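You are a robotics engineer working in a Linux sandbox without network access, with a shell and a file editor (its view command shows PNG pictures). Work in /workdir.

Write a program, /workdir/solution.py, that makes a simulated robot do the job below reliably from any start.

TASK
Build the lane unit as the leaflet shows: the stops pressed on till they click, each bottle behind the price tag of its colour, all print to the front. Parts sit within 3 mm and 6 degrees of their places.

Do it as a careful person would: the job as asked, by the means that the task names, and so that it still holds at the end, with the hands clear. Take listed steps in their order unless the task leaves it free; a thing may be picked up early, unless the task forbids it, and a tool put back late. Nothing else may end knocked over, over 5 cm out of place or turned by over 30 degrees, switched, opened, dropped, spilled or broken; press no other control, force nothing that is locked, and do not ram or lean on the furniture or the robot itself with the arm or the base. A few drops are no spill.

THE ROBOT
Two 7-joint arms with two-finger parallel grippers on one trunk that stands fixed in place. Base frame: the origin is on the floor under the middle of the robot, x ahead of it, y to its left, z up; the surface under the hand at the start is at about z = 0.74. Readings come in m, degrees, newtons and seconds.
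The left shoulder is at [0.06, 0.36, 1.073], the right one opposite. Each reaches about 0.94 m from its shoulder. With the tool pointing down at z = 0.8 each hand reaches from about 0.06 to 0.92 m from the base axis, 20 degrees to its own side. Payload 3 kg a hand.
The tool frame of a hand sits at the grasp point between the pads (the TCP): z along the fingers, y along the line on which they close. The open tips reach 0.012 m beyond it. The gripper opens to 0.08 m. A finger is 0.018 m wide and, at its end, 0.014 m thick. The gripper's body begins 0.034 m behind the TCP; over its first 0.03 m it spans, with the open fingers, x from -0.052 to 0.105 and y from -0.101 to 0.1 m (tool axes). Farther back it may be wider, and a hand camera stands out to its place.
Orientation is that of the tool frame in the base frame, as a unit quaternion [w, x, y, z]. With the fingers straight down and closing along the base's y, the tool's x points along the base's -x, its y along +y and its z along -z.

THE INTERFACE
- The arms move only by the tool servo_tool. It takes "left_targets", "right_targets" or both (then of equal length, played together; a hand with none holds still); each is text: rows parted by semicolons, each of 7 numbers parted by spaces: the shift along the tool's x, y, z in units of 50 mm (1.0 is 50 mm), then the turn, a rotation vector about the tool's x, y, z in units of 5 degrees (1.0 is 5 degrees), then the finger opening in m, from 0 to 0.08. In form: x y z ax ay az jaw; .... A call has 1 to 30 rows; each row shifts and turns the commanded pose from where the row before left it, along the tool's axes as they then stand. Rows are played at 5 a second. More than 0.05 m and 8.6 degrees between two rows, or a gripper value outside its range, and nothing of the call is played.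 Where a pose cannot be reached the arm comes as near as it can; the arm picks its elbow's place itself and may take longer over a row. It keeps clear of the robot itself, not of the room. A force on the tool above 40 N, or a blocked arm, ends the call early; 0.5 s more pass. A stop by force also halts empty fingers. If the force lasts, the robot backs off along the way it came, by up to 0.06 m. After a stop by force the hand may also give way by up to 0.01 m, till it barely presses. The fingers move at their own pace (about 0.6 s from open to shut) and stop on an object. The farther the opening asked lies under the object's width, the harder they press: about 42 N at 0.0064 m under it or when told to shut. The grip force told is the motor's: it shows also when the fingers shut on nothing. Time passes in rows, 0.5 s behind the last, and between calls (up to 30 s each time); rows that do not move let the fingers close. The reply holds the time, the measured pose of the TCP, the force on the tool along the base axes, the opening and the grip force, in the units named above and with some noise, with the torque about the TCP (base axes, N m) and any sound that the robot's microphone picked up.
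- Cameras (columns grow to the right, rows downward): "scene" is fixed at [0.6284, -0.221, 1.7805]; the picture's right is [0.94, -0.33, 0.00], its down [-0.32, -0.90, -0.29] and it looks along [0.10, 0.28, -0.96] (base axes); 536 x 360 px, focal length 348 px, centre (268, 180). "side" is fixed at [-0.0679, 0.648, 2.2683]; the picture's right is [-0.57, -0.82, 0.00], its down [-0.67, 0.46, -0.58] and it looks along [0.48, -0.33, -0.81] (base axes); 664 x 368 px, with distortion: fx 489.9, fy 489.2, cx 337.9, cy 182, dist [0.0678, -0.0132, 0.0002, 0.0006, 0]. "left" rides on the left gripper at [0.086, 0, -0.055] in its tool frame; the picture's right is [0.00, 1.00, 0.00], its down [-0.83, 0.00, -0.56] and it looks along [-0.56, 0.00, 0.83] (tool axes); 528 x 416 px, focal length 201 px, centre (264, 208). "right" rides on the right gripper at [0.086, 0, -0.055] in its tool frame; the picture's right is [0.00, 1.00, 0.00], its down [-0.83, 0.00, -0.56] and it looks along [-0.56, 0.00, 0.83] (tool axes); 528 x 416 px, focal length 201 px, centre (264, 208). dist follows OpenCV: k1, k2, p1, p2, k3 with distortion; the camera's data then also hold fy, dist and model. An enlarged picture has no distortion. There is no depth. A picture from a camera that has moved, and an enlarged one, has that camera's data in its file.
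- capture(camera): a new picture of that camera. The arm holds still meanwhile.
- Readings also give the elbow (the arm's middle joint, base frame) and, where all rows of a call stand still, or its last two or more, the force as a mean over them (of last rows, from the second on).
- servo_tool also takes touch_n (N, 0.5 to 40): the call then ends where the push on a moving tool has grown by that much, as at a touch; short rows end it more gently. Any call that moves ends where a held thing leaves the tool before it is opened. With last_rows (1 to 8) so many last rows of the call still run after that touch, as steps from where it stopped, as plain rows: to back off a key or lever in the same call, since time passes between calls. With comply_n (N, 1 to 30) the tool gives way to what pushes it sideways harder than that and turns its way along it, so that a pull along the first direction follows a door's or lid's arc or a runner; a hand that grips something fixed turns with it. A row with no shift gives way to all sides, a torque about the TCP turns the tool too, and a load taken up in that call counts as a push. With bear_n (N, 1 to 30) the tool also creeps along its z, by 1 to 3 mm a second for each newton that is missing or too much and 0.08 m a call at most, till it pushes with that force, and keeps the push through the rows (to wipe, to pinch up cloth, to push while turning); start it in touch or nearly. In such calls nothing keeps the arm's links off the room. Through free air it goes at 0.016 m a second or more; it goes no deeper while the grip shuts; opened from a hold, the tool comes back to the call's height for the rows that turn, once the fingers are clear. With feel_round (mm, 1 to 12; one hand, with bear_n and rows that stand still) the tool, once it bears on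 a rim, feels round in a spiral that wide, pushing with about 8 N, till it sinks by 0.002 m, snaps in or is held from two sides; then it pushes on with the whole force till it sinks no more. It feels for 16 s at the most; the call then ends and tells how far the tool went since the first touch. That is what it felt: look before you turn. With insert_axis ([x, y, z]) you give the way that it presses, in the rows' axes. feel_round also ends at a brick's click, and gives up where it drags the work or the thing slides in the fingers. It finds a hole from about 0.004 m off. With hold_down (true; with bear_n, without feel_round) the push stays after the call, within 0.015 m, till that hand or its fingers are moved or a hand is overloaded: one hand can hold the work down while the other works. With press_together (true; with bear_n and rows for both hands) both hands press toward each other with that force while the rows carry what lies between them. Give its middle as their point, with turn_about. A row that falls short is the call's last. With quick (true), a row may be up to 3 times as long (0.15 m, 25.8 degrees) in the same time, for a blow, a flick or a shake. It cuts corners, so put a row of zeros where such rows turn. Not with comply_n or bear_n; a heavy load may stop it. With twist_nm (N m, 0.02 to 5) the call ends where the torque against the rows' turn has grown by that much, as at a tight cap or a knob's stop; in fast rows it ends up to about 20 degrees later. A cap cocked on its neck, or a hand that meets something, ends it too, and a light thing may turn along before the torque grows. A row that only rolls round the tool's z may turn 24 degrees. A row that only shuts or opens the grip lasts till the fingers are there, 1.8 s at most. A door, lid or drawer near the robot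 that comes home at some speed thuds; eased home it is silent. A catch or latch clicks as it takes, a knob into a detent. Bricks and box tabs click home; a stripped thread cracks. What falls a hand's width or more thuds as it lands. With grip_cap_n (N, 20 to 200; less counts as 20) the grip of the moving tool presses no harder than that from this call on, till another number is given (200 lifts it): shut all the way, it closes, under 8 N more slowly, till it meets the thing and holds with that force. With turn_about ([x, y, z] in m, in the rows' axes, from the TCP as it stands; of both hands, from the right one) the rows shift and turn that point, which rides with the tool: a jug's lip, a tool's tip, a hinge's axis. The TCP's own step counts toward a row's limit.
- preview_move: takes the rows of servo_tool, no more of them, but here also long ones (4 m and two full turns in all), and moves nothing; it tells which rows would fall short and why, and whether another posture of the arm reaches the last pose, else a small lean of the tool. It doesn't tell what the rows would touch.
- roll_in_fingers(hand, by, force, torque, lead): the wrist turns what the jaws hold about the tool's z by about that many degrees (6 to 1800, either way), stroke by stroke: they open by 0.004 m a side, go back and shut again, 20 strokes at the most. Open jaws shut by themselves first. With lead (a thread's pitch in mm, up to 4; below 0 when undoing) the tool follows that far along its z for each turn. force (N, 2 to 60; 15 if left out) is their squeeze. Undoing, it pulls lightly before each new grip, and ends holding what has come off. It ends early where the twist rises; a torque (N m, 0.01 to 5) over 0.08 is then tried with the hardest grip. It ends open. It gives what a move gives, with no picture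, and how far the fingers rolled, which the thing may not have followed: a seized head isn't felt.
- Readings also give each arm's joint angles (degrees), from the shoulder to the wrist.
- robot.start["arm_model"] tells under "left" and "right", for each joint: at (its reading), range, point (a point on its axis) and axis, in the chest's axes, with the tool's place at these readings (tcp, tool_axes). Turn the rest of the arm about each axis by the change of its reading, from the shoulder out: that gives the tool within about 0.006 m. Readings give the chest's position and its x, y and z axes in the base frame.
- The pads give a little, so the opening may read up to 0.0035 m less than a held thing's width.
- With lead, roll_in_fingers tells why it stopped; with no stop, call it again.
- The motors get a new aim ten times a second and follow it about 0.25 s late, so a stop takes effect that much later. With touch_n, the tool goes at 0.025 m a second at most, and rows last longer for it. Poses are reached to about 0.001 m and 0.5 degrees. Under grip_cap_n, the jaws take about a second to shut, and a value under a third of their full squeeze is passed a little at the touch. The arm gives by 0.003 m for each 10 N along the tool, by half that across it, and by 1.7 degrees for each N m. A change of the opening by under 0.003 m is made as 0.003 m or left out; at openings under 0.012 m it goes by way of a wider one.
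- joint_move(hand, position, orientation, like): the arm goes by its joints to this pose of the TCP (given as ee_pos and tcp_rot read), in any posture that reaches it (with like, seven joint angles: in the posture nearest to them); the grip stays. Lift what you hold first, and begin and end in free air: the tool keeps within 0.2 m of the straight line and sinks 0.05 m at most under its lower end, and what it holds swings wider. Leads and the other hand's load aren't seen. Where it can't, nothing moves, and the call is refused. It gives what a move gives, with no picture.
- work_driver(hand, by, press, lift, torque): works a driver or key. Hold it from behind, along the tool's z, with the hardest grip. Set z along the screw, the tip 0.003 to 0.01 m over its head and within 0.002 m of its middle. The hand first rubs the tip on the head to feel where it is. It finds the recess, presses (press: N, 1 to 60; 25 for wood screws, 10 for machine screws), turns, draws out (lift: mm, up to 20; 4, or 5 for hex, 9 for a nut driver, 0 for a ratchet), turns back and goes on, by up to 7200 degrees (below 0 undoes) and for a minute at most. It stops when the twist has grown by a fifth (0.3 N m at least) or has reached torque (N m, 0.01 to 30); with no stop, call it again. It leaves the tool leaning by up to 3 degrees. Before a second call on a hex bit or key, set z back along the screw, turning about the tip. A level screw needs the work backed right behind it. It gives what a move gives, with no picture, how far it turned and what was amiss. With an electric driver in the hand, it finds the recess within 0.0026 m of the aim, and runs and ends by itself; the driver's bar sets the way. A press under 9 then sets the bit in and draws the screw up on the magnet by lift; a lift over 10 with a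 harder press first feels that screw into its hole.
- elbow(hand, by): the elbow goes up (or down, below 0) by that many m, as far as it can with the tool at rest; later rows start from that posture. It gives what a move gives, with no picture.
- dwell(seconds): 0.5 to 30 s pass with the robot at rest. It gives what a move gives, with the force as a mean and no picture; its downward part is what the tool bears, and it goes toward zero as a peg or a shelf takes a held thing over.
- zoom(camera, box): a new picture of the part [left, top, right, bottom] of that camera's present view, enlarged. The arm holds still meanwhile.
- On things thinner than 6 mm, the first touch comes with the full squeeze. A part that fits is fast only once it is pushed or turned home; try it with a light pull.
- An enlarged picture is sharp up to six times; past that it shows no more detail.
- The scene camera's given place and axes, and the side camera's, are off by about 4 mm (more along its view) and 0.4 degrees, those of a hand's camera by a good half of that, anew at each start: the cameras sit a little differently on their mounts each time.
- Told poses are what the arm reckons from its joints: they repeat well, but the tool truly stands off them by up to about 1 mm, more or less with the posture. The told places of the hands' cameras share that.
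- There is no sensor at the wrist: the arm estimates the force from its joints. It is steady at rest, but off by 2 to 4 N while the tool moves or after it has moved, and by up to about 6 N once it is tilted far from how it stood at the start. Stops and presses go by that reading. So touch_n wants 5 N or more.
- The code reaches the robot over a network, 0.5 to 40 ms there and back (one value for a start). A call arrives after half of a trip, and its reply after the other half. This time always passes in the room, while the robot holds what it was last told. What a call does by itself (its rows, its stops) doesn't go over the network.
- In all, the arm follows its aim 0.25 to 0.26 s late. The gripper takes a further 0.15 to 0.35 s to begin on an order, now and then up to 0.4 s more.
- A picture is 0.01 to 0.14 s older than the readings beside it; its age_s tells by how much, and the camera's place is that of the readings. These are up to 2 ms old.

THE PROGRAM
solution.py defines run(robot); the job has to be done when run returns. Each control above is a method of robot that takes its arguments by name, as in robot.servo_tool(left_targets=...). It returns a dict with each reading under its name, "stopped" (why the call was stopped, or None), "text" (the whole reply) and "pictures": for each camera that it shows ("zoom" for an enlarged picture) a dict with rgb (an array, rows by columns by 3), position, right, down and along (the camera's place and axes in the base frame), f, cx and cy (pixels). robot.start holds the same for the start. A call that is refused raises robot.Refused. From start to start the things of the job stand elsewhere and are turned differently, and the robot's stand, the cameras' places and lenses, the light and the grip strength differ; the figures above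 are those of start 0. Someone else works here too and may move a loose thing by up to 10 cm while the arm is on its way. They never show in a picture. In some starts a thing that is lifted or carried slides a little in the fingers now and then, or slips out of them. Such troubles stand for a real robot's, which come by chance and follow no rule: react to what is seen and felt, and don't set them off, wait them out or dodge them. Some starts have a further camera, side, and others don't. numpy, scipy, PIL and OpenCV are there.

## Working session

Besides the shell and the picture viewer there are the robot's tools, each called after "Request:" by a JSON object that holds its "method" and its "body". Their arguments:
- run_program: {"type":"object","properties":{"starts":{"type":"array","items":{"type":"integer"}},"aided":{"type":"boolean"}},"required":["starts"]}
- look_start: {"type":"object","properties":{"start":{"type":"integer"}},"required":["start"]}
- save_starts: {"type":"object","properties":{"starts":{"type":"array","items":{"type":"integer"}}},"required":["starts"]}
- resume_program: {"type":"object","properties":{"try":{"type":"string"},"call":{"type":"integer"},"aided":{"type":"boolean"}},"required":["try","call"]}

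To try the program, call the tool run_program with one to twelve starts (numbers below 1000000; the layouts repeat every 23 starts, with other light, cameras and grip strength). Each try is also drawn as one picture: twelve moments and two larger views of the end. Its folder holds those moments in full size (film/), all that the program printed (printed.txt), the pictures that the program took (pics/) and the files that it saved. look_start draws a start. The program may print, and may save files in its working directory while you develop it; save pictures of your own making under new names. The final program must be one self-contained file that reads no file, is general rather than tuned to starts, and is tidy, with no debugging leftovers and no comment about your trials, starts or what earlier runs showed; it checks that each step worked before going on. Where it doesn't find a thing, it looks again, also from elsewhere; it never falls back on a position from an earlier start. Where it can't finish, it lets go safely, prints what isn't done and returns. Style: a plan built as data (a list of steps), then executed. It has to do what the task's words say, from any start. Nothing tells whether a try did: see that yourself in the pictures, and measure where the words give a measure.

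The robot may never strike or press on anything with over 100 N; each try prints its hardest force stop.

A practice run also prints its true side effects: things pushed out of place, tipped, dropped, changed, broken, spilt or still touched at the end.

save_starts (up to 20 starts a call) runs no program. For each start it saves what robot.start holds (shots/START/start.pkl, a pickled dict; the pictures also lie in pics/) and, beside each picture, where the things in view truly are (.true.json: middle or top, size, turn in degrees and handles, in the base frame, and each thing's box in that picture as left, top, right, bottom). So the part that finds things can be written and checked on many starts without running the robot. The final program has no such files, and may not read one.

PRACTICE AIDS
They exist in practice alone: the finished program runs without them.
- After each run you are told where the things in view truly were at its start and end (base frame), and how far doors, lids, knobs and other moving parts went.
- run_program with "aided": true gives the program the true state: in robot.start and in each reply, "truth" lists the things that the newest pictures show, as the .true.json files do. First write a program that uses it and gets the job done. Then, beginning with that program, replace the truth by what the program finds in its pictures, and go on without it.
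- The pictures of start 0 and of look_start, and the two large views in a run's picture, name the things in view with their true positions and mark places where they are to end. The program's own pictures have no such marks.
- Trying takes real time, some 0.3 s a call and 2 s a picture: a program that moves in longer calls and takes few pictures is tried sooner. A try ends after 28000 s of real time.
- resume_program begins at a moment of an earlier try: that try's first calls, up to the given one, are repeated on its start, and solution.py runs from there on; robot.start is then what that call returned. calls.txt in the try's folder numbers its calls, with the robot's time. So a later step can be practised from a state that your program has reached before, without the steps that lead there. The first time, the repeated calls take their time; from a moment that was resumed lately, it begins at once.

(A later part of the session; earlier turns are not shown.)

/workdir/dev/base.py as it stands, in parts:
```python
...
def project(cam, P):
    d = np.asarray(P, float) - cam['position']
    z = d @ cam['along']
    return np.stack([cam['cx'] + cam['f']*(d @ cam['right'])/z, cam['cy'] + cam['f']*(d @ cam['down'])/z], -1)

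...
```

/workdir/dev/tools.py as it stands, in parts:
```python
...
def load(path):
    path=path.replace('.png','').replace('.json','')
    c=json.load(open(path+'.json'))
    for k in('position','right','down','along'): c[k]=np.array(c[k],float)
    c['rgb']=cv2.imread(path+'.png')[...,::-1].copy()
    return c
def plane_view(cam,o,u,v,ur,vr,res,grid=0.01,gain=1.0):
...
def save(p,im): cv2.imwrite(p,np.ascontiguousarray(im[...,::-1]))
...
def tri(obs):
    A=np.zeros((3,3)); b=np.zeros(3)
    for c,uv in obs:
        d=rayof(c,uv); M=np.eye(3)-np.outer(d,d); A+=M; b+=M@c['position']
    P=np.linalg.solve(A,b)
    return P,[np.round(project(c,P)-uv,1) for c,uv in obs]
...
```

```bash
cd /workdir; cat > /tmp/a.py <<'E'
import sys; sys.path.insert(0,'dev')
from tools import *
a=load('runs/003_start0/pics/003_right'); b=load('runs/003_start0/pics/008_right'); s=load('runs/003_start0/pics/000_scene'); sd=load('runs/003_start0/pics/000_left')
print('BL',tri([(a,(388,172)),(b,(400,185)),(s,(305,102))]))
print('BR',tri([(a,(187,199)),(b,(183,221)),(s,(386,205))]))
print('TR',tri([(a,(197,344)),(b,(187,387)),(s,(468,146))]))
print('TL',tri([(sd,(290,378)),(s,(360,26))])) 
c=load('runs/005_start0/pics/050_left'); z=load('runs/004_start0/pics/013_zoom'); t=load('runs/004_start0/pics/075_zoom'); dv=load('runs/004_start0/pics/007_zoom')
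ims=[plane_view(z,[0.868-0.0065+.001,0.381,0.7418],[0,1,0],[0,0,1],(0.12,0.04),(0.06,-0.01),0.0002,0.005,1.4),
plane_view(z,[0.802-0.0065+.001,0.381,0.7418],[0,1,0],[0,0,1],(0.12,0.04),(0.06,-0.01),0.0002,0.005,1.4),
plane_view(t,[0.745-0.008-.0045,-0.186,0.7435],[0,1,0],[0,0,1],(0.04,-0.04),(0.06,-0.01),0.0002,0.005,1.4),
plane_view(dv,[0.666,0.302-0.0065+.002,0.7415],[1,0,0],[0,0,1],(-0.06,0.02),(0.06,-0.01),0.0002,0.005,1.4)]
save('/tmp/m.png',np.hstack(ims))
# colours
rows={}
def add(n,v): rows.setdefault(n,[]).append(v)
def px(c,P):
    uv=project(c,np.atleast_2d(P)); ok=(uv[:,0]>1)&(uv[:,0]<526)&(uv[:,1]>1)&(uv[:,1]<414)
    return np.median(c['rgb'][uv[ok,1].astype(int),uv[ok,0].astype(int)].astype(float),0) if ok.any() else np.full(3,np.nan)
for d in sorted(glob.glob('runs/008_*')):
    k=pickle.load(open(d+'/keep.pkl','rb'))
    for i,h in((0,'left'),(2,'right')):
        c=k[i][1]['pictures'][h]; g=np.array([[x,y,.74] for x in np.arange(.56,.9,.01) for y in np.arange(-.3,.3,.01)+c['position'][1]])
        tab=px(c,g); zc=k[i+1][1]['pictures']['zoom']; g2=np.array([[x,y,.74] for x in np.arange(.86,.95,.01) for y in np.arange(-.2,.2,.01)+c['position'][1]])
        print(d[-7:],h,tab,px(c,g2),px(zc,g2))
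        for t in k[i][1]['truth']:
            p=np.array(t['centre']); n=t['name']
            if abs(p[1]-c['position'][1])>.3: continue
            if 'base' in n: add('base',px(c,[p+[x,y,0] for x in(-.05,-.02,.04) for y in(-.056,0,.056)])/tab)
            if 'stop' in n: add('stop',px(c,p-[0,0,p[2]-.752])/tab)
            if 'divider' in n: add('div',px(c,[p+[x,0,.0235] for x in(0,.02,.04)])/tab); add('rack',px(c,p+[0,.02,-.024])/tab)
            if 'fence' in n: add('fence',px(c,p+[0,0,.006])/tab)
            if 'board' in n: add('board',px(c,p+[0,0,-.035])/tab)
            if 'tag' in n: add('tag%d'%round((p[1]-min(u['centre'][1] for u in k[i][1]['truth'] if 'tag' in u['name']))/.075),px(c,p+[0,0,.017])/tab)
            if 'bottle' in n: add(n[6:10]+'cap',px(c,p+[0,0,.05])/tab); add(n[6:10],px(c,p+[-.012,0,-.042])/tab)
np.set_printoptions(precision=2,suppress=True,linewidth=200)
for n,v in rows.items():
    v=np.log(np.array(v)); f=np.c_[v.mean(1),v[:,0]-v[:,1],v[:,2]-v[:,1]]
    print(n,len(v),np.nanmin(f,0),np.nanmedian(f,0),np.nanmax(f,0))
E
python3 /tmp/a.py
```

```text
BL (array([0.94787155, 0.30819718, 0.72149043]), [array([ 0.7, -0.1]), array([-1.2,  0.3]), array([-0.2, -0.1])])
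BR (array([ 1.04109515, -0.12476859,  0.73148891]), [array([2.1, 4.5]), array([ 3.4, -0.5]), array([-1.7,  4.5])])
TR (array([ 1.18249479, -0.08574991,  1.00675095]), [array([2.2, 1.6]), array([2.8, 0.9]), array([0. , 4.6])])
TL (array([1.11896094, 0.34741379, 0.92154938]), [array([13.9, 13.2]), array([ 1. , 13.2])])
start23 left [103.  95.  79.] [95. 85. 67.] [106.5  95.5  77. ]
start23 right [110. 102.  85.] [107.  99.  81.] [107.5  99.   81. ]
start24 left [117. 110.  91.] [84.  72.5 59. ] [81.  69.5 60. ]
start24 right [110. 106.  88.] [100.   93.   75.5] [102.  97.  79.]
start25 left [97. 96. 88.] [72. 68. 63.] [73. 70. 62.]
start25 right [112. 103.  87.] [100.5  92.   76. ] [106.  96.  79.]
start28 left [123. 118. 105.] [84. 78. 73.] [85.5 78.5 65.5]
start28 right [125. 116.  95.] [110.  102.   82.5] [114. 105.  85.]
start29 left [122. 121. 107.] [85.  73.  72.5] [86.5 74.5 69.5]
start29 right [116. 115. 102.] [112.5 110.   94. ] [118. 116.  99.]
start35 left [120. 100.  84.] [79.5 62.  55.5] [90. 66. 57.]
start35 right [117. 106.  89.] [106.  92.  73.] [111.  96.  77.]
div 24 [-0.33 -0.09  0.07] [ 0.61 -0.04  0.14] [ 0.77 -0.01  0.17]
rack 24 [-1.64 -0.05 -0.51] [-0.63  0.13 -0.08] [0.69 0.26 0.14]
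fence 6 [-0.   -0.3   0.17] [ 0.04 -0.26  0.2 ] [ 0.08 -0.22  0.22]
board 6 [-1.59 -1.7   0.26] [-1.42 -1.42  0.29] [-1.26 -1.23  0.31]
condcap 13 [-0.86 -0.96  0.23] [-0.63 -0.84  0.28] [-0.53 -0.63  0.33]
cond 13 [-inf 0.07 -inf] [-0.95  0.59 -1.76] [ 0.09  0.76 -0.1 ]
stop 20 [-1.81 -0.16  0.07] [-1.14 -0.11  0.22] [-0.78 -0.01  0.31]
base 10 [-0.04 -0.16  0.25] [ 0.02 -0.12  0.28] [ 0.09 -0.11  0.3 ]
tag0 6 [-0.84 -1.2  -1.02] [-0.76 -1.1  -0.95] [-0.66 -0.93 -0.82]
shamcap 6 [-0.19  0.06 -0.14] [ 0.02  0.07 -0.13] [ 0.11  0.08 -0.1 ]
sham 6 [-2.11 -1.47 -2.43] [-1.44 -1.12 -1.57] [-1.17 -0.55 -0.82]
tag2 6 [-0.06  0.16 -1.45] [ 0.03  0.18 -1.25] [ 0.2   0.19 -0.8 ]
tag1 6 [-0.27  0.55 -1.14] [-0.12  0.59 -0.87] [-0.08  0.6  -0.65]/tmp/a.py:38: RuntimeWarning: divide by zero encountered in log
  v=np.log(np.array(v)); f=np.c_[v.mean(1),v[:,0]-v[:,1],v[:,2]-v[:,1]]
```

View /tmp/m.png

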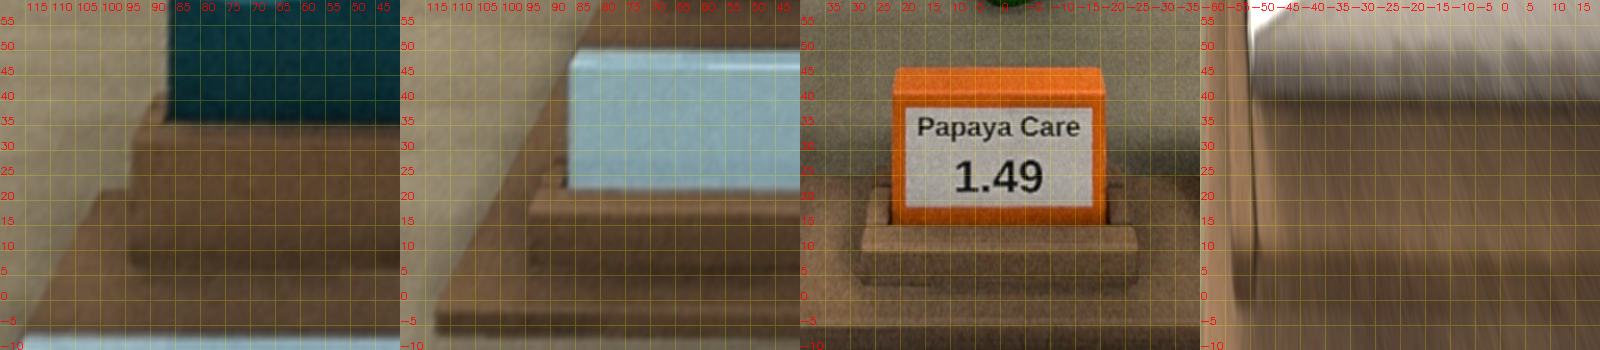

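```bash
cd /workdir && ls -la . dev src runs && cat src/a_geom.py
```

```text
.:
total 40
drwxr-xr-x  8 agent agent 4096 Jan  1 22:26 .
drwxr-xr-x 22 root  root  4096 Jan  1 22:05 ..
drwxr-xr-x  2 agent agent 4096 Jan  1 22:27 dev
drwxr-xr-x  2 agent agent 4096 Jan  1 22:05 pics
drwxr-xr-x 13 agent agent 4096 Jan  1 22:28 runs
drwxr-xr-x 25 agent agent 4096 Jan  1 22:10 shots
-rw-r--r--  1 agent agent 4374 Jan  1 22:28 solution.py
drwxr-xr-x  2 agent agent 4096 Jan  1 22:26 src
drwxr-xr-x  3 agent agent 4096 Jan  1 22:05 start0

dev:
total 24
drwxr-xr-x 2 agent agent 4096 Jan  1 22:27 .
drwxr-xr-x 8 agent agent 4096 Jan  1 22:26 ..
-rw-r--r-- 1 agent agent 3392 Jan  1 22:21 base.py
-rw-r--r-- 1 agent agent  515 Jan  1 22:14 mont.py
-rw-r--r-- 1 agent agent 4073 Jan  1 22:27 pfit.py
-rw-r--r-- 1 agent agent 2312 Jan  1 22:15 tools.py

runs:
total 52
drwxr-xr-x 13 agent agent 4096 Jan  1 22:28 .
drwxr-xr-x  8 agent agent 4096 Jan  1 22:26 ..
drwxr-xr-x  4 agent agent 4096 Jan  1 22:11 003_start0
drwxr-xr-x  4 agent agent 4096 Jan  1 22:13 004_start0
drwxr-xr-x  4 agent agent 4096 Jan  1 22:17 005_start0
drwxr-xr-x  4 agent agent 4096 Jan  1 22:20 006_start0
drwxr-xr-x  4 agent agent 4096 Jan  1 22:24 007_start0
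drwxr-xr-x  4 agent agent 4096 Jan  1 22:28 008_start23
drwxr-xr-x  4 agent agent 4096 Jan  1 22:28 008_start24
drwxr-xr-x  4 agent agent 4096 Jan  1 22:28 008_start25
drwxr-xr-x  4 agent agent 4096 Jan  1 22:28 008_start28
drwxr-xr-x  4 agent agent 4096 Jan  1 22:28 008_start29
drwxr-xr-x  4 agent agent 4096 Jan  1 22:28 008_start35

src:
total 16
drwxr-xr-x 2 agent agent 4096 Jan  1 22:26 .
drwxr-xr-x 8 agent agent 4096 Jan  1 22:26 ..
-rw-r--r-- 1 agent agent 4628 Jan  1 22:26 a_geom.py
import itertools
from dataclasses import dataclass, field

import cv2
import numpy as np
from scipy.optimize import minimize
from scipy.spatial.transform import Rotation

# Lengths are in mm and angles in degrees; poses are 4 x 4 matrices in the robot's base frame.
X, Y, Z = np.eye(3)


# ---------------------------------------------------------------- poses

def unit(v):
    return v / np.maximum(np.linalg.norm(v, axis=-1, keepdims=True), 1e-12)


def shift(*offset):
    T = np.eye(4)
    T[:3, 3] = np.ravel(offset)
    return T


def turn(axis, degrees=1.0):
    T = np.eye(4)
    T[:3, :3] = Rotation.from_rotvec(np.asarray(axis, float) * degrees, degrees=True).as_matrix()
    return T


def turn_about(point, rotvec):
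    return shift(point) @ turn(rotvec) @ shift(-np.asarray(point, float))


def inv(T):
    return np.linalg.inv(T)


def apply(T, points):
    return np.asarray(points, float) @ T[:3, :3].T + T[:3, 3]


def rotvec(T):
    return Rotation.from_matrix(T[:3, :3]).as_rotvec(degrees=True)


def angle(A, B):
    return np.linalg.norm(rotvec(inv(A) @ B))


def distance(A, B):
    return np.linalg.norm(A[:3, 3] - B[:3, 3])


def between(A, B, part):
    return shift(part * (B[:3, 3] - A[:3, 3])) @ A @ turn(rotvec(inv(A) @ B), part)


def yaw_of(T):
    return np.degrees(np.arctan2(T[1, 0], T[0, 0]))


# ---------------------------------------------------------------- shapes

class Solid:
    """A convex outline drawn out along one axis, with its edges rounded."""

    def __init__(self, outline, low, high, axis=2, radius=0.0, smooth=False):
        a, b, c = np.roll(np.eye(3), -axis - 1, axis=0)
        ring = np.array([u * a + v * b for u, v in outline])
        along = unit(np.roll(ring, -1, axis=0) - ring)
        sides = np.cross(along, c)
        if np.sum(sides * (ring - ring.mean(0))) < 0:
            sides = -sides
        self.corners = np.vstack([ring + low * c, ring + high * c])
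        self.normals = np.vstack([sides, -c, c])
        self.offsets = (self.corners @ self.normals.T).max(0)
        self.edges = []
        for i, (p, q) in enumerate(zip(ring, np.roll(ring, -1, axis=0))):
            self.edges += [(p + low * c, q + low * c, sides[i], -c, radius),
                           (p + high * c, q + high * c, sides[i], c, radius),
                           (p + low * c, p + high * c, sides[i], sides[i - 1], 0.0 if smooth else radius)]


def box(x0, x1, y0, y1, z0, z1, radius=0.0):
    return Solid([(x0, y0), (x1, y0), (x1, y1), (x0, y1)], z0, z1, 2, radius)


class Shape:
    """Solids that move as one, with points spread along their free edges."""

    def __init__(self, solids, spacing=3.0):
        self.solids = solids
        self.normals = np.vstack([s.normals for s in solids])
        self.offsets = np.concatenate([s.offsets for s in solids])
        self.first = np.cumsum([0] + [len(s.offsets) for s in solids[:-1]])
        self.corners = np.vstack([s.corners for s in solids])
        self.middle = (self.corners.min(0) + self.corners.max(0)) / 2
        self.extent = np.linalg.norm(self.corners - self.middle, axis=1).max()
        rows = []
        for k, solid in enumerate(solids):
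            for p, q, na, nb, radius in solid.edges:
                length = np.linalg.norm(q - p)
                count = max(1, round(length / spacing))
                for t in (np.arange(count) + 0.5) / count:
                    rows.append([*(p + t * (q - p)), *(q - p) / length, *na, *nb, radius, length / count, k])
        rows = np.array(rows)
        gaps = self.gaps(rows[:, :3])
        gaps[np.arange(len(rows)), rows[:, 14].astype(int)] = np.inf
        self.wire = rows[:, :3]
        rows = rows[gaps.min(1) > 0.3]
        self.points, self.tangents, self.face_a, self.face_b = np.split(rows[:, :12], 4, axis=1)
        self.radius, self.span, self.owner = rows[:, 12], rows[:, 13], rows[:, 14].astype(int)

    def gaps(self, points):
        """How far each point lies outside each solid (below 0: inside)."""
        return np.maximum.reduceat(points @ self.normals.T - self.offsets, self.first, axis=1)

    def hides(self, eye, points, grow=0.0):
        """Which solids the sight lines from the eye to the points pass through."""
        start = self.normals @ eye - self.offsets - grow
        rate = (points - eye) @ self.normals.T
        rate[np.abs(rate) < 1e-9] = 1e-9
        t = -start / rate
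        enter = np.maximum.reduceat(np.where(rate < 0, t, 0.0), self.first, axis=1)
        leave = np.minimum.reduceat(np.where(rate > 0, t, 1.0), self.first, axis=1)
        return np.maximum(enter, 0.0) < np.minimum(leave, 1.0)
```

```bash
cd /workdir && cat dev/base.py dev/tools.py dev/mont.py; cat /tmp/g5.py; cat /tmp/tab.py
```

```text
import numpy as np, cv2, pickle
from scipy.spatial.transform import Rotation as Rot

def quat_to_R(q):
    return Rot.from_quat([q[1], q[2], q[3], q[0]]).as_matrix()
def R_to_quat(R):
    x,y,z,w = Rot.from_matrix(R).as_quat(); return [w,x,y,z]
DOWN = np.diag([-1.,1.,-1.])
def rz(d): return Rot.from_euler('z', d, degrees=True).as_matrix()
def ry(d): return Rot.from_euler('y', d, degrees=True).as_matrix()
def rx(d): return Rot.from_euler('x', d, degrees=True).as_matrix()

class Arm:
    def __init__(s, robot, name):
        s.robot, s.name = robot, name
        s.take(robot.start); s.jaw = s.opening
    def take(s, r):
        n = s.name
        s.r = r
        s.p = np.array(r[n+'_ee_pos']); s.R = quat_to_R(r[n+'_tcp_rot'])
        s.f = np.array(r[n+'_ft_force']); s.opening = r[n+'_opening']
    def rows(s, way, step=0.045, turn=8.0):
        p, R = s.p, s.R; rows = []
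        for q, Q, jaw in way:
            q = np.array(q, float)
            rv = Rot.from_matrix(R.T @ Q).as_rotvec()
            n = max(1, int(np.ceil(max(np.linalg.norm(q-p)/step, np.degrees(np.linalg.norm(rv))/turn))))
            for i in range(n):
                Ri = R @ Rot.from_rotvec(rv*i/n).as_matrix()
                d = Ri.T @ (q-p)/n/0.05
                a = np.degrees(rv)/n/5
                rows.append(' '.join(f'{v:.5f}' for v in (*d, *a, jaw)))
            p, R = q, Q
        return rows
    def go(s, p, R=None, jaw=None, step=0.045, turn=8.0, **kw):
        if jaw is not None: s.jaw = jaw
        rows = s.rows([(p, s.R if R is None else R, s.jaw)], step, turn)
        for i in range(0, len(rows), 30):
            r = s.robot.servo_tool(**{s.name+'_targets': ';'.join(rows[i:i+30])}, **kw)
            s.take(r)
            if r['stopped']: break
        print(s.name, 'go', np.round(p,4), '->', s.p, 'f', s.f, 'op', s.opening, r['stopped'])
        return r

def project(cam, P):
    d = np.asarray(P, float) - cam['position']
    z = d @ cam['along']
    return np.stack([cam['cx'] + cam['f']*(d @ cam['right'])/z, cam['cy'] + cam['f']*(d @ cam['down'])/z], -1)

def zoom_at(robot, camname, cam, P, factor):
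    u, v = project(cam, P)
    H, W = cam['rgb'].shape[:2]
    w, h = W/factor/2, H/factor/2
    u = min(max(u, w), W-w); v = min(max(v, h), H-h)
    r = robot.zoom(camera=camname, box=[int(u-w), int(v-h), int(u+w), int(v+h)])
    return r['pictures']['zoom']

import sys
class Log:
    def __enter__(s): s.o=sys.stdout; sys.stdout=s.f=open('log.txt','w'); return s
    def __exit__(s,*a): sys.stdout=s.o; s.f.close()
def fine(A, p, R=None, tol=0.0005, n=4):
    p=np.array(p)
    for i in range(n):
        rows=A.rows([(p, A.R if R is None else R, A.jaw)])
        A.take(A.robot.servo_tool(**{A.name+'_targets':';'.join(rows)}))
        if np.abs(A.p-p).max()<tol: break
def shift(A, d, n=1, still=0, **kw):
    d=A.R.T@np.array(d)/0.05/n
    r=A.robot.servo_tool(**{A.name+'_targets':';'.join([f'{d[0]:.5f} {d[1]:.5f} {d[2]:.5f} 0 0 0 {A.jaw}']*n+[f'0 0 0 0 0 0 {A.jaw}']*still)},**kw)
    A.take(r); return r
def extra(r):
    return [l for l in r['text'].split('\n') if not l.split(':')[0].endswith(('ee_pos','tcp_rot','ft_force','torque','opening','grip_force','angles','elbow','position','axes','time',"tool's z of"))]
def grip(A, jaw, **kw):
    A.jaw=jaw; r=shift(A,[0,0,0],1,0,**kw); print('grip',A.opening,r[A.name+'_grip_force'],A.p,A.f,extra(r)); return r
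import json, numpy as np, cv2, sys, glob, pickle
sys.path.insert(0,'/workdir/dev')
from base import *
def load(path):
    path=path.replace('.png','').replace('.json','')
    c=json.load(open(path+'.json'))
    for k in('position','right','down','along'): c[k]=np.array(c[k],float)
    c['rgb']=cv2.imread(path+'.png')[...,::-1].copy()
    return c
def plane_view(cam,o,u,v,ur,vr,res,grid=0.01,gain=1.0):
    o,u,v=map(np.array,(o,u,v))
    a=np.arange(ur[0],ur[1],res*np.sign(ur[1]-ur[0])); b=np.arange(vr[0],vr[1],res*np.sign(vr[1]-vr[0]))
    P=o+a[None,:,None]*u+b[:,None,None]*v
    uv=project(cam,P).astype(np.float32)
    im=cv2.remap(cam['rgb'],uv[...,0]-.5,uv[...,1]-.5,cv2.INTER_CUBIC)
    im=np.clip(im*gain,0,255).astype(np.uint8)
    if grid:
        ov=im.copy()
        for g in np.arange(np.ceil(min(ur)/grid),max(ur)/grid):
            x=int(round(abs(g*grid-ur[0])/res)); cv2.line(ov,(x,0),(x,im.shape[0]),(255,255,0),1); cv2.putText(im,f'{g*grid*1000:.0f}',(x+1,10),0,0.35,(255,0,0),1)
        for g in np.arange(np.ceil(min(vr)/grid),max(vr)/grid):
            y=int(round(abs(g*grid-vr[0])/res)); cv2.line(ov,(0,y),(im.shape[1],y),(255,255,0),1); cv2.putText(im,f'{g*grid*1000:.0f}',(0,y-1),0,0.35,(255,0,0),1)
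        im=cv2.addWeighted(im,0.8,ov,0.2,0)
    return im
def save(p,im): cv2.imwrite(p,np.ascontiguousarray(im[...,::-1]))
def rayof(c,uv):
    d=c['along']+c['right']*(uv[0]-c['cx'])/c['f']+c['down']*(uv[1]-c['cy'])/c['f']; return d/np.linalg.norm(d)
def tri(obs):
    A=np.zeros((3,3)); b=np.zeros(3)
    for c,uv in obs:
        d=rayof(c,uv); M=np.eye(3)-np.outer(d,d); A+=M; b+=M@c['position']
    P=np.linalg.solve(A,b)
    return P,[np.round(project(c,P)-uv,1) for c,uv in obs]
def draw_boxes(c,boxes,S=2,col=(255,0,0),gain=1.3,im=None):
    if im is None: im=np.clip(cv2.resize(c['rgb'],None,fx=S,fy=S,interpolation=cv2.INTER_CUBIC)*gain,0,255).astype(np.uint8)
    for V in boxes:
        uv=project(c,V)*S-0.5
        for i in range(8):
            for k in(1,2,4):
                if not i&k: cv2.line(im,tuple(np.round(uv[i]*16).astype(int)),tuple(np.round(uv[i|k]*16).astype(int)),col,1,cv2.LINE_AA,4)
    return im
def box(x0,x1,y0,y1,z0,z1,o=(0,0,0),R=np.eye(3)):
    return np.array([[x,y,z] for x in(x0,x1) for y in(y0,y1) for z in(z0,z1)])/1000@R.T+np.array(o)
import sys
from PIL import Image, ImageDraw
args=sys.argv[1:]
rot=False
if args[0]=='-r': rot=True; args=args[1:]
out=args[0]; cols=int(args[1]); fs=args[2:]
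ims=[Image.open(f).convert('RGB') for f in fs]
if rot: ims=[i.rotate(180) for i in ims]
w=max(i.size[0] for i in ims); h=max(i.size[1] for i in ims)
W=Image.new('RGB',(w*cols,h*((len(ims)+cols-1)//cols)))
for k,im in enumerate(ims):
    ImageDraw.Draw(im).text((3,3),fs[k].split('/')[-1],fill=(255,0,0))
    W.paste(im,((k%cols)*w,(k//cols)*h))
W.save(out)
import sys; sys.path.insert(0,'dev'); sys.path.insert(0,'src')
import pickle
from a_geom import *
import tools
from scipy.optimize import least_squares
data,nz,n,MOUNT=pickle.load(open('/tmp/fing.pkl','rb'))
par=dict(y1=10.05,x1=8.75,z3=11.0,z4=-5.8,y5a=8.3,y5b=8.9,z6=-35.5)
def lines(p,w):
    L=[]
    for s in(-1,1):
        for a,b,nrm in(((p['x1'],p['y1'],-4),(p['x1'],p['y1'],8),Y),((7.5,3,p['z3']),(7.5,8.5,p['z3']),Z),
                   ((-8.75,1.5,p['z4']),(-8.75,6.5,p['z4']),-Z),((-7,p['y5a'],-5.8),(7,p['y5b'],-5.8),Y)):
            f=np.array([1,s,1]); L.append(((np.array(a)+[0,w/2,0])*f,(np.array(b)+[0,w/2,0])*f,nrm*f,8,1))
    L.append((np.array([17,-40,p['z6']]),np.array([17,40,p['z6']]),Z,16,0))
    P=np.vstack([a+np.linspace(0,1,k)[:,None]*(b-a) for a,b,_,k,_ in L]); T=np.vstack([np.tile(unit(b-a),(k,1)) for a,b,_,k,_ in L]); N=np.vstack([np.tile(nr,(k,1)) for _,_,nr,k,_ in L])
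    return P,T,N,np.concatenate([[s]*k for *_,k,s in L])
def proj(c,C,P):
    q=apply(inv(C),P); return q[...,:2]/q[...,2:]*c['f']+[c['cx'],c['cy']]
def meas(c,C,p,w,rng):
    P,T,N,sg=lines(p,w); nn=unit(np.cross(T,P-C[:3,3])); nn*=np.sign((nn*N).sum(1))[:,None]
    s=np.arange(-rng,rng+.01,.08)
    uv=proj(c,C,P[:,None,None]+s[None,:,None,None]*nn[:,None,None]+np.linspace(-.5,.5,3)[None,None,:,None]*T[:,None,None]).astype(np.float32)-.5
    ok=(uv[...,0].min((1,2))>1)&(uv[...,0].max((1,2))<526)&(uv[...,1].min((1,2))>1)&(uv[...,1].max((1,2))<414)
    im=cv2.GaussianBlur(c['rgb'].astype(np.float32).mean(2),(0,0),.7)
    pr=cv2.remap(im,uv[...,0].reshape(len(P),-1),uv[...,1].reshape(len(P),-1),cv2.INTER_CUBIC).reshape(len(P),len(s),3).mean(2)
    g=pr[:,2:]-pr[:,:-2]; g=np.where(sg[:,None]>0,g,np.abs(g)); k=np.argmax(g,1); ok&=(k>0)&(k<g.shape[1]-1); k=np.clip(k,1,g.shape[1]-2); i=np.arange(len(P))
    a,b,cc=g[i,k-1],g[i,k],g[i,k+1]; e=s[k+1]+0.08*0.5*(a-cc)/np.minimum(a-2*b+cc,-1e-6)
    ok&=b>3
    W=P+e[:,None]*nn
    return ok,apply(inv(C),W),T@C[:3,:3]
def cam(v): return MOUNT@shift(v[:3])@turn(v[3:])
def resid(p,v,w,ob):
    ok,Wc,Tc=ob; P,T,N,_=lines(p,w); C=cam(v); nn=unit(np.cross(Tc,Wc))
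    return ((apply(inv(C),P))*nn).sum(1)[ok]
V=np.zeros((n,6)); sig=np.array([1.5,1.5,3,.25,.25,.25])
keys=list(par)
for rng in(4,3,2,1,.8,.6):
    obs=[meas(c,cam(V[i]),par,w,rng) for i,c,w,M,h in data]
    for rep in range(2):
        for i in range(n):
            js=[j for j,d in enumerate(data) if d[0]==i]
            f=lambda v:np.concatenate([resid(par,v,data[j][2],obs[j]) for j in js]+[v/sig*min(rng/5,.15)*.8])
            V[i]=least_squares(f,V[i],loss='soft_l1',f_scale=rng/8,max_nfev=15).x
    if rng<=2:
        def f(x):
            p=dict(zip(keys,x)); W=x[len(keys):].reshape(nz,6)
            return np.concatenate([resid(p,W[d[0]],d[2],obs[j]) for j,d in enumerate(data) if d[0]<nz]+[(W/sig*.1).ravel(),(W-V[:nz]+V.mean(0)).mean(0)*30])
        o=least_squares(f,np.r_[[par[k] for k in keys],V[:nz].ravel()],loss='soft_l1',f_scale=.15,max_nfev=8)
        par=dict(zip(keys,o.x)); W=o.x[len(keys):].reshape(nz,6); V+=(W-V[:nz]).mean(0); V[:nz]=W
        print(rng,np.median(np.abs(o.fun)).round(3),{k:round(float(v),2) for k,v in par.items()},V.mean(0).round(2))
print(V.std(0).round(2)); print(V[:nz].round(2)); print(V[nz:nz+2].round(2))
for j in range(4): r=resid(par,V[data[j][0]],data[j][2],obs[j]); print(np.round(r[::4],2))
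import json,pickle,glob,sys
for i in map(int,sys.argv[1:]):
    th={}
    for f in glob.glob(f'shots/{i}/pics/*.true.json'):
        for t in json.load(open(f))['things']:
            th[(t['name'],tuple(t['centre']))]=t
    s=pickle.load(open(f'shots/{i}/start.pkl','rb'))
    print('==',i,list(s['pictures']),s['left_ee_pos'],s['right_ee_pos'],s['chest position'])
    out={}
    for k in sorted(th):
        t=th[k]
        ex={a:b for a,b in t.items() if a not in('name','centre','size','yaw','tilt','foot_top_z','box')}
        out.setdefault(t['name'],[]).append(f"{t['centre']} y{t['yaw']:.0f}"+(f" T{t['tilt']} {t['size']} {t['foot_top_z']}" if t['tilt'] else '')+(str(ex) if ex else ''))
    for n,v in out.items():
        if n=='lane divider': v=v[:1]
        if n in('front fence',): continue
        if n=='price tag': v=v[:1]
        print('  ',n[-14:],' | '.join(v))
```

View /workdir/start0/pics/000_scene.png

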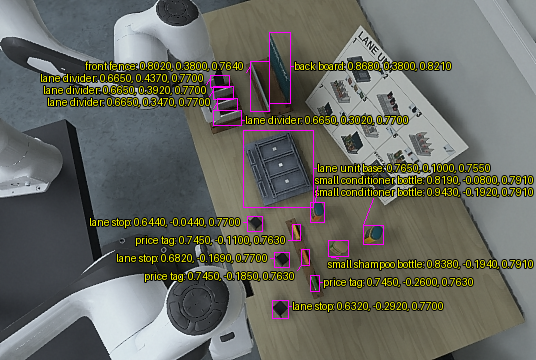

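```bash
cd /workdir && ls runs/003_start0/pics runs/004_start0/pics runs/008_start23/pics runs/007_start0/pics | grep -v json; cat solution.py | tail -40; cat shots/0/pics/000_scene.true.json | head -c 2500
```

```text
runs/003_start0/pics:
000_left.png
000_right.png
000_scene.png
000_side.png
003_right.png
004_zoom.png
005_zoom.png
008_right.png
009_zoom.png
010_zoom.png
011_zoom.png
012_zoom.png
013_zoom.png
014_zoom.png
015_zoom.png
016_zoom.png
017_zoom.png

runs/004_start0/pics:
000_left.png
000_right.png
000_scene.png
000_side.png
006_left.png
007_zoom.png
012_left.png
013_zoom.png
019_left.png
020_zoom.png
021_zoom.png
022_zoom.png
023_zoom.png
024_zoom.png
030_left.png
031_zoom.png
032_zoom.png
033_zoom.png
034_zoom.png
035_zoom.png
041_left.png
042_zoom.png
043_zoom.png
044_zoom.png
045_zoom.png
046_zoom.png
053_right.png
054_zoom.png
060_right.png
061_zoom.png
067_right.png
068_zoom.png
074_right.png
075_zoom.png
076_zoom.png
077_zoom.png
078_zoom.png

runs/007_start0/pics:
000_left.png
000_right.png
000_scene.png
000_side.png
010_left.png
011_zoom.png
147_left.png
148_zoom.png

runs/008_start23/pics:
000_left.png
000_right.png
000_scene.png
000_side.png
003_left.png
004_zoom.png
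005_right.png
006_zoom.png
011_zoom.png
012_zoom.png
class Log:
    def __enter__(s): s.o=sys.stdout; sys.stdout=s.f=open('log.txt','w'); return s
    def __exit__(s,*a): sys.stdout=s.o; s.f.close()
def fine(A, p, R=None, tol=0.0005, n=4):
    p=np.array(p)
    for i in range(n):
        rows=A.rows([(p, A.R if R is None else R, A.jaw)])
        A.take(A.robot.servo_tool(**{A.name+'_targets':';'.join(rows)}))
        if np.abs(A.p-p).max()<tol: break
def shift(A, d, n=1, still=0, **kw):
    d=A.R.T@np.array(d)/0.05/n
    r=A.robot.servo_tool(**{A.name+'_targets':';'.join([f'{d[0]:.5f} {d[1]:.5f} {d[2]:.5f} 0 0 0 {A.jaw}']*n+[f'0 0 0 0 0 0 {A.jaw}']*still)},**kw)
    A.take(r); return r
def extra(r):
    return [l for l in r['text'].split('\n') if not l.split(':')[0].endswith(('ee_pos','tcp_rot','ft_force','torque','opening','grip_force','angles','elbow','position','axes','time',"tool's z of"))]
def grip(A, jaw, **kw):
    A.jaw=jaw; r=shift(A,[0,0,0],1,0,**kw); print('grip',A.opening,r[A.name+'_grip_force'],A.p,A.f,extra(r)); return r

def run(robot):
  with Log():
    R = Arm(robot,'right'); L = Arm(robot,'left')
    keep=[]
    def both(pl,pr,Ql,Qr,jaw):
        a=L.rows([(pl,Ql,jaw)]); b=R.rows([(pr,Qr,jaw)])
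        n=max(len(a),len(b)); z=f'0 0 0 0 0 0 {jaw}'
        a+=[z]*(n-len(a)); b+=[z]*(n-len(b))
        r=robot.servo_tool(left_targets=';'.join(a),right_targets=';'.join(b)); L.take(r); R.take(r)
        r=robot.dwell(seconds=0.7); L.take(r); R.take(r)
    def snap(tag,r):
        keep.append((tag,r))
    both([0.68,0.22,1.05],[0.68,-0.25,1.05],DOWN,DOWN,0.08)
    for h in('left','right'):
        snap('survey',robot.capture(camera=h))
        snap('fing',robot.zoom(camera=h,box=[132,180,396,388]))
    snap('state',robot.dwell(seconds=0.5))
    both([0.62,0.5,0.9],[0.62,-0.5,0.9],ry(20)@DOWN,ry(20)@DOWN,0.03)
    for h in('left','right'):
        snap('fing',robot.zoom(camera=h,box=[189,230,339,348]))
    snap('state',robot.dwell(seconds=0.5))
    pickle.dump(keep,open('keep.pkl','wb'))
{"time_s": 0.0, "things": [{"name": "lane divider", "centre": [0.665, 0.437, 0.77], "size": [0.004, 0.096, 0.048], "yaw": -90.0, "tilt": 0, "foot_top_z": [0.746, 0.794], "box": [210, 75, 229, 87]}, {"name": "lane divider", "centre": [0.665, 0.392, 0.77], "size": [0.004, 0.096, 0.048], "yaw": -90.0, "tilt": 0, "foot_top_z": [0.746, 0.794], "box": [213, 86, 233, 99]}, {"name": "lane divider", "centre": [0.665, 0.347, 0.77], "size": [0.004, 0.096, 0.048], "yaw": -90.0, "tilt": 0, "foot_top_z": [0.746, 0.794], "box": [217, 98, 237, 110]}, {"name": "lane divider", "centre": [0.665, 0.302, 0.77], "size": [0.004, 0.096, 0.048], "yaw": -90.0, "tilt": 0, "foot_top_z": [0.746, 0.794], "box": [213, 110, 241, 125]}, {"name": "front fence", "centre": [0.802, 0.38, 0.764], "size": [0.18, 0.004, 0.036], "yaw": -90.0, "tilt": 0, "foot_top_z": [0.746, 0.782], "box": [250, 61, 269, 111]}, {"name": "back board", "centre": [0.868, 0.38, 0.821], "size": [0.18, 0.004, 0.15], "yaw": -90.0, "tilt": 0, "foot_top_z":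 [0.746, 0.896], "box": [269, 32, 290, 103]}, {"name": "price tag", "centre": [0.745, -0.26, 0.763], "size": [0.044, 0.007, 0.034], "yaw": -90.0, "tilt": 0, "foot_top_z": [0.746, 0.78], "box": [310, 275, 319, 291]}, {"name": "small shampoo bottle", "centre": [0.838, -0.194, 0.791], "size": [0.038, 0.026, 0.102], "yaw": -56.0, "tilt": 0, "foot_top_z": [0.74, 0.842], "box": [328, 240, 348, 256]}, {"name": "price tag", "centre": [0.745, -0.11, 0.763], "size": [0.044, 0.007, 0.034], "yaw": -90.0, "tilt": 0, "foot_top_z": [0.746, 0.78], "box": [292, 224, 300, 240]}, {"name": "small conditioner bottle", "centre": [0.943, -0.192, 0.791], "size": [0.038, 0.026, 0.102], "yaw": -132.0, "tilt": 0, "foot_top_z": [0.74, 0.842], "box": [363, 225, 383, 244]}, {"name": "price tag", "centre": [0.745, -0.185, 0.763], "size": [0.044, 0.007, 0.034], "yaw": -90.0, "tilt": 0, "foot_top_z": [0.746, 0.78], "box": [301, 249, 309, 265]}, {"name": "small conditioner bottle", "centre": [0.819, -0.08, 0.791], "size": [0.038, 0.026, 0.102], "yaw": -99.0, "tilt": 0, "foot_top_z": [0.74, 0.842], "box": [310, 202, 324, 222]}, {"name": "lane stop", "centre": [0.644, -0.044, 0.77], "size": [0.034, 0.03, 0.06], "yaw": -66.0, "tilt": 0, "foot_top_z": [0.74, 0.8], "box": [247, 216, 262, 231]}, {"name": "lane stop", "centre": [0.682, -0.169, 0.77], "size": [0.034, 0.03, 0.06], "yaw": -70.0, "tilt": 0, "foot_top_z": [0.74, 0.8], "box": [274, 252, 289, 267]}, {"name": "lane stop", "centre": [0.632, -0.292, 0.7
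```

```bash
cd /workdir && python3 dev/mont.py -r /tmp/m1.png 3 runs/003_start0/pics/0{09,10,11,12,13,14,15,16,17}_zoom.png && python3 dev/mont.py -r /tmp/m2.png 4 runs/008_start2{3,4,5,8}/pics/00{3_left,5_right}.png
```

```text
(no output)
```

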